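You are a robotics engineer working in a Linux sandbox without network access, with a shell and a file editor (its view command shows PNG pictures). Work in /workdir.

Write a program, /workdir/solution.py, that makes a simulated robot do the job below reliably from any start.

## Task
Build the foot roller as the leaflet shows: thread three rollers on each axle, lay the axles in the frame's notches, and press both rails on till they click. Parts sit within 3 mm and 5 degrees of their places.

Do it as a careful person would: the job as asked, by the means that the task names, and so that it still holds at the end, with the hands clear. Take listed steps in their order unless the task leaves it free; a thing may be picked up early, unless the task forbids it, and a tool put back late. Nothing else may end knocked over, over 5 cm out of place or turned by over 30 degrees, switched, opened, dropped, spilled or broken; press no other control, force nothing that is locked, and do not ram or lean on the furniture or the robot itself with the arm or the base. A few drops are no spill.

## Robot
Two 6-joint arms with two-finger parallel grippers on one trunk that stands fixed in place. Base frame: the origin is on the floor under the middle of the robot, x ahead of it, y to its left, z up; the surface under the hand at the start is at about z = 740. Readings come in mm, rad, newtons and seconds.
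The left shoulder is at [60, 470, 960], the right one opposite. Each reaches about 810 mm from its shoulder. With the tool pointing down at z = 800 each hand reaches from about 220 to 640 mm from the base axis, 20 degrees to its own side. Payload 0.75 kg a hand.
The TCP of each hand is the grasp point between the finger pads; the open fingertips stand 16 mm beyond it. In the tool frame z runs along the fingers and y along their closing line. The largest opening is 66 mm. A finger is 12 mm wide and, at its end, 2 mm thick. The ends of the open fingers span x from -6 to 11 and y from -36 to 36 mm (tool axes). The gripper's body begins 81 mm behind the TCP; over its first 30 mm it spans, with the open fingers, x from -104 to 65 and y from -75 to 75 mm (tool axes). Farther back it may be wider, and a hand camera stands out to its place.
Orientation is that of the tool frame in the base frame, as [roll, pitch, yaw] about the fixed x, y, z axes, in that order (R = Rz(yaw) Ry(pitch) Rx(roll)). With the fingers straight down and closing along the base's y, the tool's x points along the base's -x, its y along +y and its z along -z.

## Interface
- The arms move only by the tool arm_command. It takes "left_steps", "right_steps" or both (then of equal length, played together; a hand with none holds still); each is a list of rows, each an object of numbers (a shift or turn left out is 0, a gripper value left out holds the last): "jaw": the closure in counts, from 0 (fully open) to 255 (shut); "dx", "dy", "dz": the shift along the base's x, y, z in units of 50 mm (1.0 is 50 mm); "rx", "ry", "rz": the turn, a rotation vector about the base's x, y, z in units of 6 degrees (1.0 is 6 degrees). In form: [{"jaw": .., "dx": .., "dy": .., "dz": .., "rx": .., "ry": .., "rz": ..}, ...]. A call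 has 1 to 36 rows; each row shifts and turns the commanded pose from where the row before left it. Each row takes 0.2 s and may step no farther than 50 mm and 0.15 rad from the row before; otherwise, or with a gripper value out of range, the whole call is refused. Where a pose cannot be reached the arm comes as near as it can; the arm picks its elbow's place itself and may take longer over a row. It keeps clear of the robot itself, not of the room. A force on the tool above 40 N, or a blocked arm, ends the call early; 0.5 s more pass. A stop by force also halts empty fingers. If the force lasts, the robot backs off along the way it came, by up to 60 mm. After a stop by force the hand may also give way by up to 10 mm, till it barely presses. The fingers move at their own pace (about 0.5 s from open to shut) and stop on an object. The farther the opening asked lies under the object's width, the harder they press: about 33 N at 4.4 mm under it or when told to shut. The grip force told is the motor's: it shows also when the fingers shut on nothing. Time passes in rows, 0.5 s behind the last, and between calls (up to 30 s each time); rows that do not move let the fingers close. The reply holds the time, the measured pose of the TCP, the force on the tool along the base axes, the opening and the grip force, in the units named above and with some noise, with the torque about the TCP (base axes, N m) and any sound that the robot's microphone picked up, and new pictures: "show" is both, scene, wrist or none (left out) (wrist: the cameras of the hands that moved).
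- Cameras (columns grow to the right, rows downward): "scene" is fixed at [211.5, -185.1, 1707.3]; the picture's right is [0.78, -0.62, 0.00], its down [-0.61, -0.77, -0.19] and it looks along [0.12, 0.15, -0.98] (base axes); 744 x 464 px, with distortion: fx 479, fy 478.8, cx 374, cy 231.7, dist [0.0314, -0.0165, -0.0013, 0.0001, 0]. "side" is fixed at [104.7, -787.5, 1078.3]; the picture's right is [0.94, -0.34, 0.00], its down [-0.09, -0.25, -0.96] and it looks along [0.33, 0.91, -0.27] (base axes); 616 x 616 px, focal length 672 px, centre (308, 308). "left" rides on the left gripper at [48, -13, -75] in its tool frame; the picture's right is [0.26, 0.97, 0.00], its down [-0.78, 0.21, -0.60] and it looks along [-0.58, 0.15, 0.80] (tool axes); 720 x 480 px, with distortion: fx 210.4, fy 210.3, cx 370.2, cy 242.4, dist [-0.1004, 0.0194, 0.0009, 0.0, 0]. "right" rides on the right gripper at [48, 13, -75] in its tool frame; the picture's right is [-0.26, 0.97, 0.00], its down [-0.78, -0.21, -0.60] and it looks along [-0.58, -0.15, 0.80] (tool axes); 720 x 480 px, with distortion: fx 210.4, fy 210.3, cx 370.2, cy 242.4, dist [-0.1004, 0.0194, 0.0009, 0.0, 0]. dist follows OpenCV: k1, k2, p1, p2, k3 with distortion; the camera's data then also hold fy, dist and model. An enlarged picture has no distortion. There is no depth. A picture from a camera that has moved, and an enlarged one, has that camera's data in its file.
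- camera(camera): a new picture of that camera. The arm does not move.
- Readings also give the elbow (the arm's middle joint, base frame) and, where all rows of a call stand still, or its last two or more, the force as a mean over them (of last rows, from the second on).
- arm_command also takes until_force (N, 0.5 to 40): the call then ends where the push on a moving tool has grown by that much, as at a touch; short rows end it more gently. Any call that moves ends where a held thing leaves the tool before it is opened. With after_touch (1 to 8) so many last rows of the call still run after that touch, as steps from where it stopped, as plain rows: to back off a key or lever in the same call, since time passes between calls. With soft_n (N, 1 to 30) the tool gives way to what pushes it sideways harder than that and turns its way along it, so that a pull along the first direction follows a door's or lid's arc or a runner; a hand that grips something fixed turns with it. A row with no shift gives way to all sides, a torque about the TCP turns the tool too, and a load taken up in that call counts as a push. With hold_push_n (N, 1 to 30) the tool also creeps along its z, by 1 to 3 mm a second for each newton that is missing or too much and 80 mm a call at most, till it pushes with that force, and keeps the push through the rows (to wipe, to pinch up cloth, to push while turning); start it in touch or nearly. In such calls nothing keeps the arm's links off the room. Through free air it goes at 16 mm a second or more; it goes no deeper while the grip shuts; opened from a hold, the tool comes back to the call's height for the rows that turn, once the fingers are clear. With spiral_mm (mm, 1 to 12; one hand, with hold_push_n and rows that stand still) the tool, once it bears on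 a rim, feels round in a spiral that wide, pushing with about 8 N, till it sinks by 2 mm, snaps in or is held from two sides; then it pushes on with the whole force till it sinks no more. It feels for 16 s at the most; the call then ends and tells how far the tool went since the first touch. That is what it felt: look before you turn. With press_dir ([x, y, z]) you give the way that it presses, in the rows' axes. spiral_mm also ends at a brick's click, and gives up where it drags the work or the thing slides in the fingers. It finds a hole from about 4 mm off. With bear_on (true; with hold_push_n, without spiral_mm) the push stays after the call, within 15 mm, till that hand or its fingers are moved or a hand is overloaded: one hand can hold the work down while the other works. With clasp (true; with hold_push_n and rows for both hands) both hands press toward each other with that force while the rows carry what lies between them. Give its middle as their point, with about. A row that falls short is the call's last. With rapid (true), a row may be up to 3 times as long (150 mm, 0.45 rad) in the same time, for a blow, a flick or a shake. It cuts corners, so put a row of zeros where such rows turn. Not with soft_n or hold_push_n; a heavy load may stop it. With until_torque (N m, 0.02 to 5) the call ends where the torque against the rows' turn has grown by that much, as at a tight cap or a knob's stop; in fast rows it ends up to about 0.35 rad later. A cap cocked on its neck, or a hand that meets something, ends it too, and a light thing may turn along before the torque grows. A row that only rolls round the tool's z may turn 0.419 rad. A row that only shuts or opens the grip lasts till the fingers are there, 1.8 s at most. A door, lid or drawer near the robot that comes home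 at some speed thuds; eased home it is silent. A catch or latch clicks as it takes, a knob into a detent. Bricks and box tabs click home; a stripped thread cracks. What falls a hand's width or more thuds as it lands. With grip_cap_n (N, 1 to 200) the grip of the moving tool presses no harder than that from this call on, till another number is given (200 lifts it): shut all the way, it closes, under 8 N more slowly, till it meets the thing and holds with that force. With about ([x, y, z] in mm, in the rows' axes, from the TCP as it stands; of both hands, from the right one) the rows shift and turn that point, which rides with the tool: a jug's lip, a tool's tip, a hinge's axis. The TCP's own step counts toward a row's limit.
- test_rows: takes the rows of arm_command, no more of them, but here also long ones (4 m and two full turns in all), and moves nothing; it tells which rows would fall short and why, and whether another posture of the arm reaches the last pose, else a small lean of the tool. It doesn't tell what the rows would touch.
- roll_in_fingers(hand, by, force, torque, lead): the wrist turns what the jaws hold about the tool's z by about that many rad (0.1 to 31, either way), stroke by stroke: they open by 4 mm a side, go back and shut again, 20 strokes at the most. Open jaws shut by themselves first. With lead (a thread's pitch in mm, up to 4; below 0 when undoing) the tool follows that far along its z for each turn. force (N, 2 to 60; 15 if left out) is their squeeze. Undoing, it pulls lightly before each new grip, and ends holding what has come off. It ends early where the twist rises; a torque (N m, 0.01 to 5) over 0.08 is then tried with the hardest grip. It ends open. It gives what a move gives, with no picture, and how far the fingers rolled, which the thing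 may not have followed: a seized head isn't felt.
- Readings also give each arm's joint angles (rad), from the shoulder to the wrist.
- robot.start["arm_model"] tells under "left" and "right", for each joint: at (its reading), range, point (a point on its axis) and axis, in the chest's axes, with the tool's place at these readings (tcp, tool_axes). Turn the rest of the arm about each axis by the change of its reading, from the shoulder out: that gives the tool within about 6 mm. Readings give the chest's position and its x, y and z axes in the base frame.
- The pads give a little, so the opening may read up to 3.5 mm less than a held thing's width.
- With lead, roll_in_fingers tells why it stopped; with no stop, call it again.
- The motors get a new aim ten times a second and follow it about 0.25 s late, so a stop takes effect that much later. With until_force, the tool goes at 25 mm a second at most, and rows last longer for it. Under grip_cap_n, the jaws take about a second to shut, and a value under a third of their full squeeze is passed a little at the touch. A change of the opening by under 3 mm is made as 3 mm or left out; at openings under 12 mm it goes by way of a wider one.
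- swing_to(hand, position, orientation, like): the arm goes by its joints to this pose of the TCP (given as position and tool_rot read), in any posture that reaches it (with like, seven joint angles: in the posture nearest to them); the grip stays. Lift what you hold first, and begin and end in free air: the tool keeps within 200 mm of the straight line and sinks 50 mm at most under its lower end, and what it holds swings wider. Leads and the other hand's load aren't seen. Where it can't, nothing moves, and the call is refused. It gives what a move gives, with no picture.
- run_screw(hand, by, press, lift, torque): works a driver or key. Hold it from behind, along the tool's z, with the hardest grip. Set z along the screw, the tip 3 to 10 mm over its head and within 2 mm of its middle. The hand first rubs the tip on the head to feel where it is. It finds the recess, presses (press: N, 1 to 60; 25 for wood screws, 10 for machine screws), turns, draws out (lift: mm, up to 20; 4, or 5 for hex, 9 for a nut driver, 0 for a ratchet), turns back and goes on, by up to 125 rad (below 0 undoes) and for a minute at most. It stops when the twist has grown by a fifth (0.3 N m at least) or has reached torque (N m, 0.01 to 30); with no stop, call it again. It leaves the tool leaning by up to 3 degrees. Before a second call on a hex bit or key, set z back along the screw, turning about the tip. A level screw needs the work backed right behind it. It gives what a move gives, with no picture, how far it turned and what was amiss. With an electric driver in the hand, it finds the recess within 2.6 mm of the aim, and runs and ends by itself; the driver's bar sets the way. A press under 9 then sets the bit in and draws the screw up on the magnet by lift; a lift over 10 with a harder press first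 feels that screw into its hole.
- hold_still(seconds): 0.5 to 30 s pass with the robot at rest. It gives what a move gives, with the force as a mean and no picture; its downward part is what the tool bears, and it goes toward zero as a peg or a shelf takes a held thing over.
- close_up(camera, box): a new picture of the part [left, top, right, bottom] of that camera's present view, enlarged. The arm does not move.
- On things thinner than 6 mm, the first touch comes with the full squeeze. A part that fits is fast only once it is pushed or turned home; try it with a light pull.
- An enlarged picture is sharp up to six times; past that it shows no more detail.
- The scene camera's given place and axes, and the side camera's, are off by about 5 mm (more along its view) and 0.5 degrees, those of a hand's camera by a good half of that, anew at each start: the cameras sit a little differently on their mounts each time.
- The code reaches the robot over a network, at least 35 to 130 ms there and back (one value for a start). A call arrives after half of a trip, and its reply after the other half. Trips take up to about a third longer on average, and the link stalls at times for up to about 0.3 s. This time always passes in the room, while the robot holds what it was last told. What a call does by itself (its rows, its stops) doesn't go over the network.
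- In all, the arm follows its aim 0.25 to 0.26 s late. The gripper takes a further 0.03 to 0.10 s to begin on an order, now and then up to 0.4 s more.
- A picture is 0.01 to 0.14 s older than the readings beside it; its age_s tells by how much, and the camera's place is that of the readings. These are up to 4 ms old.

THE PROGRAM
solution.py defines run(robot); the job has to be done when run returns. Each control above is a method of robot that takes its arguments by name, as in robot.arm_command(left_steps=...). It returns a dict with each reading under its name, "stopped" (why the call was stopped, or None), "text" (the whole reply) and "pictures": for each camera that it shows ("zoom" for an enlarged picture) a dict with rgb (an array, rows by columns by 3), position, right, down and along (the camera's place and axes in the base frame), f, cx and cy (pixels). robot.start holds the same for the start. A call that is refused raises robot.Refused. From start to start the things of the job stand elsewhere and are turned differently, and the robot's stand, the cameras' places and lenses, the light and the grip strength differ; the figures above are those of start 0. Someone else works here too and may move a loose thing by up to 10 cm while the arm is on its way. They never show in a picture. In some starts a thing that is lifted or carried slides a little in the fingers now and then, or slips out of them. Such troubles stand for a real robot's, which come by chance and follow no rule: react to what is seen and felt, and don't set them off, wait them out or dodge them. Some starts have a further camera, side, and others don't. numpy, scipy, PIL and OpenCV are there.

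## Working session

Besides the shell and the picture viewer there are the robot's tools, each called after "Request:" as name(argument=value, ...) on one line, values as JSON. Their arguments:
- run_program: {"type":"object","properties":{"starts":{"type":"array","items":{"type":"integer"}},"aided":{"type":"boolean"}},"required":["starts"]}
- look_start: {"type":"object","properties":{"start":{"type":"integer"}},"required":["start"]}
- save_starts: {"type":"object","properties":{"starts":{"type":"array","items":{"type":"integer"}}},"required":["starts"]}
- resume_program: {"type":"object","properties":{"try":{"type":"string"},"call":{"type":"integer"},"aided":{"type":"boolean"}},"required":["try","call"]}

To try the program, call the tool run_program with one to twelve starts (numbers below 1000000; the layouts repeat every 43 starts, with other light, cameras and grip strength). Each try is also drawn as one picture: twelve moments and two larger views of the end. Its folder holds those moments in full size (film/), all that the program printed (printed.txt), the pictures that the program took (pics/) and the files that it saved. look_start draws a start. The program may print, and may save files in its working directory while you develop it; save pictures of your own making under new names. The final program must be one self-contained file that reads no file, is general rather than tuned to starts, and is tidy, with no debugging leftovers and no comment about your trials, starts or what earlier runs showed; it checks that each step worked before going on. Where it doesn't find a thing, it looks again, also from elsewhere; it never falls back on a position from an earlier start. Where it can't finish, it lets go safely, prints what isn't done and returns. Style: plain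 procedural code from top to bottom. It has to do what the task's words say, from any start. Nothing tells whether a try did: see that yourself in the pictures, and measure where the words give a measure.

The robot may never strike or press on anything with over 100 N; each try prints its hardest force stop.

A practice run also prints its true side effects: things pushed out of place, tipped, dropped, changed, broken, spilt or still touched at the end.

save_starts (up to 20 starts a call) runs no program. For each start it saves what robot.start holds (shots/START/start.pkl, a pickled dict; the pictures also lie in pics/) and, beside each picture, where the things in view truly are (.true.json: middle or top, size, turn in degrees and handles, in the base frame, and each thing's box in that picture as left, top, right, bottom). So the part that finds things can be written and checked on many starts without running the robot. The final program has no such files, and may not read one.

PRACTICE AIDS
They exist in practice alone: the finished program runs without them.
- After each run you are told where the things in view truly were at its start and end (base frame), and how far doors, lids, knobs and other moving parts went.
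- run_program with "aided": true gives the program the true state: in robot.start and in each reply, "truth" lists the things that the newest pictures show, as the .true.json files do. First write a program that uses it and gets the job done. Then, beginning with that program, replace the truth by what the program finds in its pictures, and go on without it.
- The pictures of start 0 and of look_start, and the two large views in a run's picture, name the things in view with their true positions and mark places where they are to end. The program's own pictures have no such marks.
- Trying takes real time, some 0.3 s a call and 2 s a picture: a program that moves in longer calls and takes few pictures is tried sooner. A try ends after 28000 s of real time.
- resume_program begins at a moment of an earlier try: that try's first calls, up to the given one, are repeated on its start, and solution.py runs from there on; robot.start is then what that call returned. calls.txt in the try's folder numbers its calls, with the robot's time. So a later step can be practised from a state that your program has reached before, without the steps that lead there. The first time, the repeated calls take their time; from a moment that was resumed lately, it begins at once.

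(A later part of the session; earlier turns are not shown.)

```bash
cd /workdir && awk '$1>=695 && $1<=750' runs/034_start71/out.txt | cut -c1-230; echo; awk '$1>=735 && $1<=765' runs/034_start52/out.txt | cut -c1-200
```

```text
696 look 184 right f558 *fin:20/21 *fin:22/22 *fin:43/58 *fin:47/48 rac:76/77 fra:69/90 rai:58/62 kno:66/80 kno:32/34 smo:67/67 kno:57/58 kno:27/31 rib:34/50 rib:8/11 rib:25/28 rib:21/25 axl:0/2 axl:1/1
697 look 185 scene f2104 *fin:22/24 *fin:24/24 rac:56/56 fra:146/166 sta:29/30 rai:61/62 kno:31/31 kno:33/33 smo:16/21 kno:25/25 rib:23/25 rib:4/4 rib:25/40
698 look 186 left f210 *fin:38/39 *fin:30/38 *fin:13/13 rac:26/27 fra:72/88 sta:21/25 kno:4/6 kno:11/11 smo:23/23 kno:26/26 kno:18/19 rib:7/7 rib:21/38 rib:10/11 rib:7/8
698 TRUE knobbly [482.0, -40.0, 778.0] -93.0 90 est-true [-1.9 -2.3 -0.1] hd -3.5 pitch 0.3
698 TRUE ribbed [436.0, -38.0, 778.0] -93.0 90 est-true [-2. -1.6 -0.7] hd -3.4 pitch 0.3
698 TRUE ribbed [528.0, -43.0, 778.0] -93.0 90 est-true [-2.3 -2.2 -0.2] hd -3.4 pitch 0.3
698 TRUE axle [482.0, -40.0, 779.0] -93.0 90 est-true [-2.2 -2.3 -1.3] hd -3.5 pitch 0.3
698 TRUE frame [480.0, -95.0, 766.0] -93.0 0 est-true [-2.3 -3. 0.3] hd 86.4 pitch -0.0
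698 sits [[ 76.4 -0.5 -2. ] [-73.6 -0.9 -1.1]]
698 CKPT rail cpu 73
698 PLAN rail cost 1.9 take right[ 362. -254. 762. 101. 0. -0.] off 28 put right[ 398. -116. 806. 86. 0. 0.] off 28
703 look 187 right f210 *fin:24/31 *fin:30/33 rac:5/7 fra:24/28 sta:56/64 rai:19/28 rai:77/79 kno:1/1
705 look 188 right f210 *fin:29/31 *fin:32/33 rac:1/6 fra:22/24 sta:48/56 rai:24/27 rai:84/100 rib:0/1
712 grasp right rail miss [-0.6 0.7 0.7] gap 15.1
712 INJECT rail None
715 at [ 362.9 -254.9 813.8]
715 TROUBLE the rail slipped out of the fingers | command < command < drive < move < pick_up < fetch < fetch < seat < fit_rails
715 CKPT trouble cpu 74
719 search rail scene 480 1.71/0.89@[ 361. -229. 747. -82. 0.] 0.43/0.11@[ 363. -226. 748. -82. 90.] 0.82/0.51@[ 356. -226. 748. -82. -90.] 0.84/0.50@[ 634. 152. 764. -90. -180.]
720 look 189 scene f1926 fra:117/127 sta:44/48 rai:26/26 rai:154/155 kno:12/12 kno:27/27 smo:32/32 kno:31/31 kno:4/5 rib:6/6 rib:22/24 rib:22/32
720 CKPT rail cpu 76
720 PLAN rail cost 1.9 take right[ 364. -251. 762. 98. -0. 0.] off 28 put right[ 398. -117. 806. 86. 0. 0.] off 28
723 look 190 right f210 *fin:27/31 *fin:31/33 rac:8/9 fra:24/28 sta:58/64 rai:21/29 rai:76/77 kno:3/3 rib:1/1 rib:1/1
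725 look 191 right f210 *fin:30/31 *fin:32/33 rac:2/8 fra:19/22 sta:55/60 rai:25/28 rai:84/102 kno:1/1 rib:1/2 axl:1/1
729 grasp right rail miss [-0.1 0.6 0.3] gap 14.8
730 STOP stopped in row 5 (right hand): the held thing left the tool; the commanded pose is now the measured one
731 TROUBLE the rail slipped out of the fingers | command < command < drive < move < pick_up < fetch < fetch < seat < fit_rails
731 CKPT trouble cpu 77
735 search rail scene 480 1.73/0.92@[ 361. -229. 747. -82. 0.] 0.43/0.11@[ 363. -226. 748. -82. 90.] 0.82/0.51@[ 356. -226. 748. -82. -90.] 0.84/0.50@[ 634. 152. 764. -90. -180.]
736 look 192 scene f1910 fra:115/123 sta:43/47 rai:28/28 rai:152/154 kno:13/13 kno:24/24 smo:31/31 kno:31/31 kno:8/8 rib:7/8 rib:23/23 rib:23/30
736 CKPT rail cpu 80
736 PLAN rail cost 2.9 take right[ 365. -259. 762. -82. 0. -0.] off 28 put right[401. -62. 806. 86. 0. 0.] off 28
739 look 193 right f210 *fin:31/31 *fin:25/33 fra:19/20 sta:24/27 rai:70/70
742 look 194 right f210 *fin:31/31 *fin:28/33 fra:26/30 sta:26/28 rai:80/86
744 grasp right rail miss [-0.3 0. -1. ] gap 14.8
747 STOP stopped in row 21 (right hand): the held thing left the tool; the commanded pose is now the measured one
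747 HEARD thud
748 TROUBLE the rail slipped out of the fingers | command < command < drive < move < travel < bring_over < seat < fit_rails
748 CKPT trouble cpu 80

736 look 219 scene f1739 rac:79/88 fra:105/141 sta:72/72 rai:43/46 kno:25/28 kno:26/28 smo:41/41 kno:16/16 kno:28/30 rib:14/44 rib:28/40 rib:8/21 rib:30/41 axl:0/1 axl:0/1
737 look 220 left f210 *fin:34/36 *fin:28/31 rac:18/20 fra:31/47 sta:31/31 rai:72/83 rai:24/43 kno:21/21 smo:13/13 kno:15/16 kno:10/11 rib:16/20 rib:7/7 rib:15/27
737 TRUE frame [506.0, 100.0, 766.0] -87.0 0 est-true [ 6.2 -0.7 0. ] hd -86.9 pitch -0.0
737 PLAN rail cost 5.3 take left[381. 165. 759. 80. 0. 24.] off 30 put left[585. 222. 803. 93. -0. 24.] off 30
740 look 221 left f210 *fin:23/34 *fin:32/34 rac:18/24 fra:31/32 rai:38/42 rai:69/70 kno:5/6 smo:12/12 kno:11/12 kno:1/1 rib:16/16 rib:1/2
745 look 222 left f210 *fin:29/34 *fin:31/34 rac:9/18 fra:22/22 rai:28/31 rai:84/85 kno:2/2 smo:2/2 kno:8/8 rib:9/10
748 grasp left rail miss [ 0.3 -0. -0.1] gap 15.0
751 post [331.4 -15.5 916.1 22.2 0. -38. ] 3.7
753 look 223 right f671 *fin:8/17 *fin:9/17 *fin:50/51 *fin:41/62 rac:22/22 fra:66/91 *rai:141/184 kno:12/13 kno:21/21 smo:17/17 kno:35/39 rib:18/29 rib:41/45
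754 look 224 scene f1548 rac:41/41 fra:48/50 sta:60/60 *rai:69/103 kno:15/15 kno:22/23 smo:37/37 kno:19/22 kno:13/15 rib:3/6 rib:14/21 rib:10/24 rib:25/34
755 look 225 left f210 *fin:22/28 *fin:18/24 rac:11/11 fra:22/27 sta:14/16 rai:34/35 *rai:78/84 kno:16/16 smo:15/16 kno:13/17 kno:13/14 rib:0/3 rib:10/12 rib:19/20
755 TRUE rail [587.0, 88.0, 846.0] -89.0 3 est-true [ 5.7 -1.5 0. ] hd 90.3 pitch -3.1
758 TROUBLE something is in the way of the left hand | settle < hover < seat < fit_rails
758 CKPT trouble cpu 84
760 CKPT rail cpu 84
760 CKPT rail cpu 84
760 PLAN rail cost 3.5 take left[247. 469. 941. 5. 0. 17.] off 30 put left[585. 221. 803. 93. -0. 24.] off 30
760 INJECT rail None
761 HEARD thud, thud
763 at [340. 324.6 905.5]
763 TROUBLE the rail slipped out of the fingers | command < command < drive < move < travel < bring_over < seat < fit_rails
763 CKPT trouble cpu 84
765 search rail scene 480 0.67/0.36@[525. 207. 756. 2. 90.] 0.59/0.29@[ 554. 212. 760. 2. -180.]
```

View /workdir/runs/034_start71/film.png

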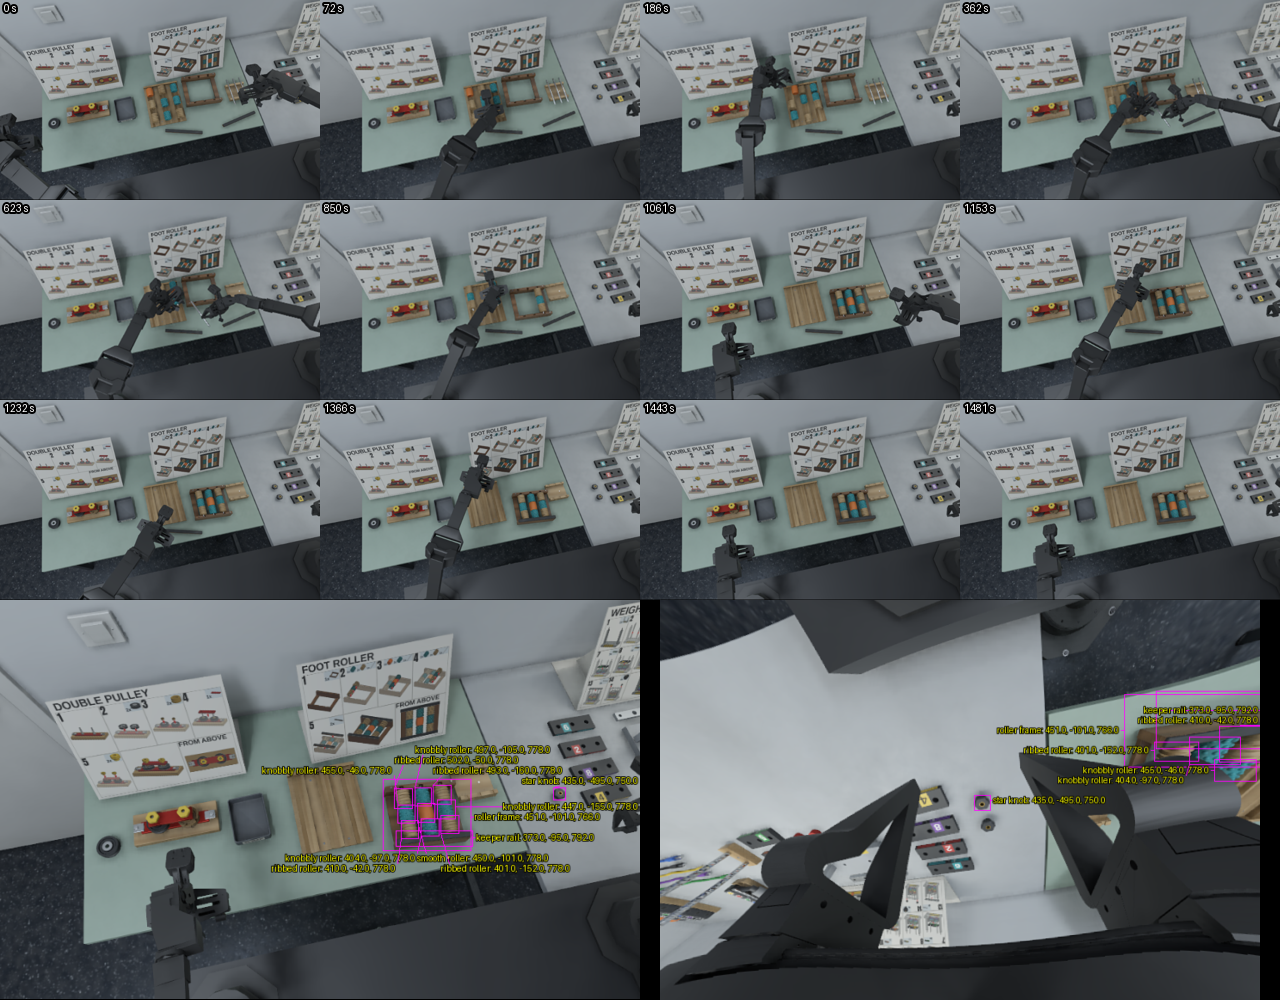

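```bash
cd /workdir && cat dev/q6.py; python3 dev/q6.py 034_start52 750 760 2>&1 | cut -c1-250; python3 dev/q6.py 034_start57 584 596 2>&1 | cut -c1-250; sed -n '584,596p' runs/034_start57/calls.txt
```

```text
import pickle,sys,numpy as np
np.set_printoptions(precision=1,suppress=True,linewidth=200)
D=pickle.load(open(sys.argv[1]+'/drives.pkl','rb'))
for d in D:
    if int(sys.argv[2])<=d['n']<=int(sys.argv[3]):
        print(d['n'],d['hand'][0],'want',1e3*(d['path'][-1]-d['q0']),'cmd',1e3*(d['aim']-d['aim0']),'err',1e3*(d['q']-d['path'][-1]) if 'q' in d else '',d.get('force'))
print(np.round(d['q0'],2).tolist())
Traceback (most recent call last):
  File "/workdir/dev/q6.py", line 3, in <module>
    D=pickle.load(open(sys.argv[1]+'/drives.pkl','rb'))
                  ~~~~^^^^^^^^^^^^^^^^^^^^^^^^^^^^^^^^
FileNotFoundError: [Errno 2] No such file or directory: '034_start52/drives.pkl'
Traceback (most recent call last):
  File "/workdir/dev/q6.py", line 3, in <module>
    D=pickle.load(open(sys.argv[1]+'/drives.pkl','rb'))
                  ~~~~^^^^^^^^^^^^^^^^^^^^^^^^^^^^^^^^
FileNotFoundError: [Errno 2] No such file or directory: '034_start57/drives.pkl'
584 828.9 s arm_command
585 830.6 s arm_command
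586 832.4 s arm_command
587 836.4 s arm_command
588 844.1 s arm_command
589 844.9 s arm_command
590 853.7 s arm_command
591 854.5 s arm_command
592 858.4 s arm_command
593 859.2 s arm_command
594 859.9 s arm_command
595 860.7 s arm_command
596 861.5 s arm_command
```

```bash
cd /workdir && python3 dev/q6.py runs/034_start52 748 760 2>&1 | cut -c1-250; python3 dev/q6.py runs/034_start57 584 596 2>&1 | cut -c1-250; ls runs/034_start57 | grep -v look | head -40 | tr '\n' ' '
```

```text
749 l want [   0.  -119.7   -7.2  -82.3  107.6  106.5] cmd [   0.1 -119.9  -11.7  -89.1  110.7  116.4] err [ -0.6  10.6 -12.3  37.7   8.8 -35.9] [ 0.2 -0.3 -8.3]
750 l want [  0.  -80.6 -27.9 -53.7  93.6  76.8] cmd [ -0.2 -77.  -32.7 -42.1  96.1  66.1] err [  0.8  17.2 -19.2  29.9   0.4 -29.4] [-0.1 -0.4 -9.1]
751 l want [-319.3  480.5 -913.4 -151.3  422.8  176.8] cmd [-319.   509.6 -921.4 -142.   422.4  168. ] err [   3.9   94.9 -171.4   54.9   73.6  -20. ] [-24.4  11.4  -1.1]
752 r want [ 1114.9  1110.5 -1218.3  -528.9  -390.9   981.1] cmd [ 1114.5  1098.9 -1231.8  -526.1  -383.4   979. ] err [  2.6   2.5   9.5   2.9 -30.7  -3.8] [ -8.3 -16.4  -0.1]
756 l want [  -2.8  -67.   192.6  -49.5 -119.4    0.7] cmd [ -2.  -32.6  59.5 -22.7 -77.9  -4.7] err [  0.7  42.2 -95.   26.   26.9 -11.3] [ 30.4 -13.9  -3.5]
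757 l want [ -0.7 -44.   98.9 -25.8 -28.8  10.4] cmd [ -0.5 -29.7  31.9 -18.  -20.7   7. ] err [  0.8  13.3 -67.5   6.6  12.8 -11.2] [ 29.5 -13.9  -3.2]
758 l want [ -0.8 -14.   69.2  -6.5 -13.6  10.8] cmd [ -0.6 -10.   29.7  -4.5  -9.8   7.4] err [  0.6  -4.3 -21.2  -0.8  -7.9  -2.2] [ 20.8 -10.   -5.2]
759 r want [-1113.5 -1110.6  1223.2   514.8   397.2  -976.3] cmd [-1117.3 -1113.4  1242.6   518.3   387.6  -977.1] err [ -5.6  -7.  -12.4   1.   33.1   2.6] [ 7.2  0.7 -0.1]
760 l want [ -534.2 -1385.5  1685.8  -425.8   346.5 -2046.8] cmd [ -533.6 -1347.2  1637.   -425.3   361.6 -2060.3] err [  64.6 -115.2   77.1   85.   -96.1  126.4] [ 19.3 -10.    0. ]
[0.8, 0.65, 0.96, -0.06, 1.4, 0.02]
586 r want [-61.8 -38.1 -60.6 -25.9 112.1  23.9] cmd [-62.3 -42.  -69.3 -29.9 114.   26.4] err [ -0.9  11.3 -21.6   1.8  12.4  -2. ] [ 5.6  6.  -5.3]
587 r want [ -812.8 -1187.3  1264.9  -727.5  -249.1  -693.6] cmd [ -813.1 -1155.3  1272.1  -731.5  -253.2  -698.2] err [-13.9  -3.4 -13.4  29.   34.4 -48.5] [ 9.  -0.7  1.9]
588 l want [-1505.6  -807.3   711.9  1328.8   971.1   405.7] cmd [-1530.1  -853.2   729.4  1395.9   801.4   323.2] err [-15.9 -50.  -84.  -93.2   0.2   0.4] [-6.5 -1.8 -3.3]
590 l want [ 1568.2   955.1  -680.8 -1326.1  -755.2  -289.8] cmd [ 1567.8   919.7  -739.8 -1402.   -764.8  -293.6] err [-122.  -264.5  365.8  298.7   33.4   46.7] [-2.2 10.   6.1]
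592 l want [-1430.2  -637.1   401.3  1120.7   723.8   243.3] cmd [-1432.4  -614.6   396.1  1127.6   729.9   245.3] err [ 891.7  133.9   63.4 -374.  -253.   -60.2] [ 6.6 -5.8 -4.3]
593 l want [-891.7 -128.6  -60.2  373.2  256.5   60.7] cmd [-893.9 -118.4  -67.3  377.7  260.8   62.7] err [ 891.7  128.2   60.7 -373.2 -256.5  -60.7] [ 6.5 -4.9 -4.2]
594 l want [-891.7 -128.2  -60.7  373.2  256.5   60.7] cmd [-893.9 -118.   -67.7  377.7  260.9   62.7] err [ 891.4  128.    60.9 -373.5 -256.6  -60.9] [ 5.9 -4.6 -4.9]
595 l want [-891.4 -128.   -60.9  373.5  256.6   60.9] cmd [-893.6 -117.8  -68.   377.9  261.    62.9] err [ 890.1  128.1   60.8 -372.9 -256.4  -60.5] [ 5.6 -5.4 -3.7]
596 l want [-890.1 -128.1  -60.8  372.9  256.4   60.5] cmd [-892.3 -117.9  -67.9  377.4  260.8   62.5] err [ 890.1  128.1   60.8 -372.9 -256.4  -60.5] [ 5.9 -5.  -4.1]
[0.79, -0.11, 2.57, -0.45, 1.57, -0.14]
calls.txt ck_lay_514.pkl ck_lay_567.pkl ck_lay_589.pkl ck_thread_100.pkl ck_thread_141.pkl ck_thread_180.pkl ck_thread_219.pkl ck_thread_251.pkl ck_thread_306.pkl ck_thread_322.pkl ck_thread_357.pkl ck_thread_39.pkl ck_thread_412.pkl ck_thread_428.pkl ck_thread_497.pkl ck_thread_75.pkl ck_trouble_247.pkl ck_trouble_353.pkl ck_trouble_563.pkl ck_trouble_585.pkl ck_trouble_591.pkl ck_trouble_592.pkl ck_trouble_593.pkl ck_trouble_594.pkl ck_trouble_595.pkl ck_trouble_596.pkl ck_trouble_597.pkl ck_trouble_598.pkl ck_trouble_599.pkl ck_trouble_600.pkl drives.pkl film film.png out.txt pics printed.txt solution.py 
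```

```bash
cd /workdir && awk '$1>=884 && $1<=935' runs/034_start46/out.txt | cut -c1-200; python3 dev/q6.py runs/034_start46 905 916 | cut -c1-220;  awk '$1>=455 && $1<=478' runs/034_start46/out.txt | grep -v ' look ' | cut -c1-200; awk '$1>=118 && $1<=140' runs/034_start71/out.txt | grep -v ' look '| cut -c1-200
```

```text
884 grasp right rail miss [-0. -0.3 -0.4] gap 14.8
884 INJECT rail None
887 at [ 267.5 -410.8 817.8]
887 TROUBLE the rail slipped out of the fingers | command < command < drive < move < pick_up < fetch < fetch < seat < fit_rails
887 CKPT trouble cpu 93
890 search rail scene 480 1.39/0.74@[ 256. -405. 747. -30. 0.] 0.95/0.46@[ 232. -391. 747. -26. 0.] 0.71/0.35@[396. 5. 756. -2. 90.] 0.67/0.34@[365. 5. 756. 2. 90.] 0.66/0.36@[400. 10. 761. -2. -90.] 
891 look 228 scene f1543 fra:26/28 sta:137/141 rai:13/14 rai:62/140
891 CKPT rail cpu 96
891 CKPT rail cpu 96
891 PLAN rail cost 2.2 take right[ 287. -424. 762. -32. 0. 0.] off 28 put right[ 478. -124. 806. 89. 0. 0.] off 28
894 look 229 right f210 *fin:33/37 *fin:35/37 fra:15/15 sta:38/42 rai:53/72
897 look 230 right f210 *fin:36/37 *fin:35/37 sta:27/31 rai:56/82
899 grasp right rail miss [ 0.9 0.2 -0.6] gap 14.8
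902 post [182.4 38. 958.2 -31.3 0. -38. ] 4.4
904 look 231 left f869 *fin:21/21 *fin:82/90 *fin:6/16 *fin:8/18 fra:77/92 sta:9/12 *rai:13/239 kno:41/42 kno:28/28 smo:25/25 kno:15/17 rib:32/33 rib:26/40
905 look 232 scene f1708 rac:54/54 fra:72/72 rai:73/79 kno:10/11 kno:16/16 rib:3/4 rib:27/35
906 look 233 right f210 *fin:27/29 *fin:23/29 rac:14/14 fra:12/15 rai:30/30 *rai:17/79 kno:22/26 kno:1/2 smo:23/23 kno:19/22 kno:22/22 rib:15/19 rib:13/16 rib:0/2 rib:5/12
906 TRUE rail [471.0, -173.0, 818.0] -97.0 21 est-true [ 3.5 17.1 23.5] hd 85.9 pitch -1.4
907 look 234 left f872 *fin:19/19 *fin:83/90 *fin:11/19 *fin:7/17 fra:72/80 sta:8/12 *rai:115/212 kno:41/42 kno:29/29 smo:24/24 kno:16/18 rib:31/32 rib:31/37
908 look 235 scene f1730 rac:55/55 fra:74/74 rai:72/78 kno:12/12 kno:16/16 rib:3/4 rib:27/36
908 look 236 right f210 *fin:27/28 *fin:24/30 rac:9/9 fra:23/26 rai:30/30 *rai:35/85 kno:23/26 kno:1/2 smo:23/23 kno:19/22 kno:22/22 rib:15/17 rib:13/16 rib:1/2 rib:5/12
908 TRUE rail [471.0, -173.0, 818.0] -97.0 21 est-true [ 2.9 20.8 9.9] hd 83.7 pitch 21.4
909 STOP stopped in row 9 (right hand): the force on the tool passed its limit at 40 N (the readings are from after the stop); the commanded pose is now the measured one
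909 TROUBLE stopped in row 9 (right hand): the force on the tool passed its limit at 40 N (the readings are from after the stop); the commanded pose is now the measured one | command < command < drive
909 CKPT trouble cpu 100
911 STOP stopped in row 19 (right hand): the arm was blocked; the commanded pose is now the measured one
911 TROUBLE stopped in row 19 (right hand): the arm was blocked; the commanded pose is now the measured one | command < command < drive < move < travel < park < stand_back
911 CKPT trouble cpu 100
912 STOP stopped in row 3 (right hand): the arm was blocked; the commanded pose is now the measured one
912 TROUBLE stopped in row 3 (right hand): the arm was blocked; the commanded pose is now the measured one | command < command < drive < move < travel < park < stand_back
912 CKPT trouble cpu 100
912 PLAN rail cost 3.1 take right[ 203. -473. 962. 4. 0. -7.] off 28 put right[ 263. -418. 763. -53. 0. 0.] off 28
915 look 237 scene f1681 *fin:0/3 *fin:1/1 fra:1/2 sta:127/131 *rai:42/112
916 look 238 right f210 *fin:25/27 *fin:29/30 fra:12/12 sta:64/70 *rai:22/85
916 TRUE rail [258.0, -405.0, 805.0] 130.0 13 est-true [-15.4 10.8 -2.9] hd -52.4 pitch 0.7
916 look 239 scene f1681 *fin:0/3 *fin:1/1 fra:1/2 sta:128/131 *rai:42/117
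916 look 240 right f210 *fin:23/26 *fin:30/31 fra:12/12 sta:64/71 *rai:58/76
916 TRUE rail [258.0, -405.0, 805.0] 130.0 13 est-true [-15.7 11. 8.4] hd -51.9 pitch -18.1
919 look 241 scene f1748 sta:113/114 *rai:23/79
920 look 242 right f210 *fin:15/25 *fin:31/31 sta:26/28 *rai:62/78
920 TRUE rail [261.0, -406.0, 759.0] 129.0 5 est-true [-18.3 13.7 2.3] hd -53.0 pitch 0.3
924 over 12 [ 0. 0.8 0.3 0.3 0.1 -0.1]
930 search rail scene 480 1.61/0.87@[ 256. -407. 747. -50. 0.] 0.69/0.34@[365. 8. 756. -2. 90.] 0.40/0.08@[ 260. -407. 748. -50. 90.] 0.80/0.46@[ 254. -411. 748. -50. -90.] 1.28/0.88@[ 365. 8. 755. -2
931 look 243 scene f1543 fra:25/28 sta:138/141 rai:13/14 rai:82/128
931 CKPT rail cpu 105
931 CKPT rail cpu 105
931 PLAN rail cost 3.0 take right[ 276. -434. 762. -53. 0. 0.] off 28 put right[ 477. -187. 806. -91. -0. -0.] off 28
934 look 244 right f210 *fin:37/37 *fin:33/37 sta:22/25 rai:68/71
909 r want [ 108.9  321.8 -507.3 -287.   431.1   11. ] cmd [ 108.9  332.3 -534.6 -291.9  462.    29.5] err  None
910 l want [-1400.9  -786.    795.5   621.3   419.4 -1167.5] cmd [-1401.5  -769.2   794.7   618.3   420.5 -1173.4] err [-14.  -13.7 -20.4  14.9  74.5   5.7] [-6.2 -1.5 -4.9]
911 r want [ -896.6 -1538.6  2011.4   252.5  -346.7   749.6] cmd [ -898.7 -1528.7  2005.2   252.4  -345.6   748.6] err  None
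912 r want [-185.8  -35.6   94.4   31.   -59.5  -86.4] cmd [-188.   -43.2  101.3   33.2  -62.8  -88.4] err  None
913 r want [ -97.5  350.1  119.5  390.6 -448.2  662.7] cmd [ -99.7  356.3  128.4  394.6 -451.   664.7] err [  7.6  -6.9   3.8 -11.    7.2  16.1] [ 2.2 -1.   5.1]
914 r want [  -7.6  136.    30.2   51.2 -159.5  -87.1] cmd [  -5.3  133.2   32.4   47.5 -157.3  -86.3] err [ 1.8  2.7 -1.  -6.3  5.5  6.2] [1.9 0.7 5.7]
[0.66, 0.63, 1.17, 0.03, 1.3, 0.68]
456 post [ 318.6 -109.1 892.7 96.6 0. -38. ] 3.6
460 TRUE axle [268.0, 178.0, 825.0] -90.0 90 est-true [ 6. -2.7 0.3] hd -1.0 pitch -1.3
469 TRUE axle [269.0, 176.0, 768.0] -85.0 92 est-true [ 6.1 -2.9 -0.5] hd 1.3 pitch 1.6
473 over 0 [ 0.6 -0. 0. -0.2 -0.1 -0.1]
474 x -97 [-3.9 0.9 -4.3 0.6 0.3 -0.1] [-6.6 8.2 2.3]
475 x -83 [-16.3 -1.8 -5. 0.8 1. -0.2] [-16.8 11.6 2.6]
476 TROUBLE the axle missed a bore | skewer < thread_axles
476 CKPT trouble cpu 45
118 INJECT smooth None
121 at [611.7 224.9 843.5]
121 TROUBLE the smooth slipped out of the fingers | command < command < drive < move < travel < bring_over < lay < move_roller < thread_axles
121 CKPT trouble cpu 23
125 search smooth scene 165 1.83/0.90@[616. 189. 769. 0. 0.] 1.40/0.53@[618. 189. 769. -30. 0.] 1.40/0.55@[619. 189. 769. 30. 0.] 1.24/0.40@[618. 189. 769. -70. 0.]
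125 CKPT thread cpu 24
125 PLAN smooth cost 17.8 take left[623. 312. 778. -2. -36. -0.] off 0 put left[439. 82. 776. -0. -0. -0.] off 0
137 STOP stopped in row 2 (left hand): the force on the tool passed its limit at 40 N (the readings are from after the stop); the commanded pose is now the measured one
137 TROUBLE stopped in row 2 (left hand): the force on the tool passed its limit at 40 N (the readings are from after the stop); the commanded pose is now the measured one | command < command < drive 
137 CKPT trouble cpu 25
140 CKPT thread cpu 25
140 PLAN smooth cost 12.4 take left[617. 270. 781. -92. 0. -24.] off 0 put left[436. 163. 778. -90. 0. -24.] off 0
```

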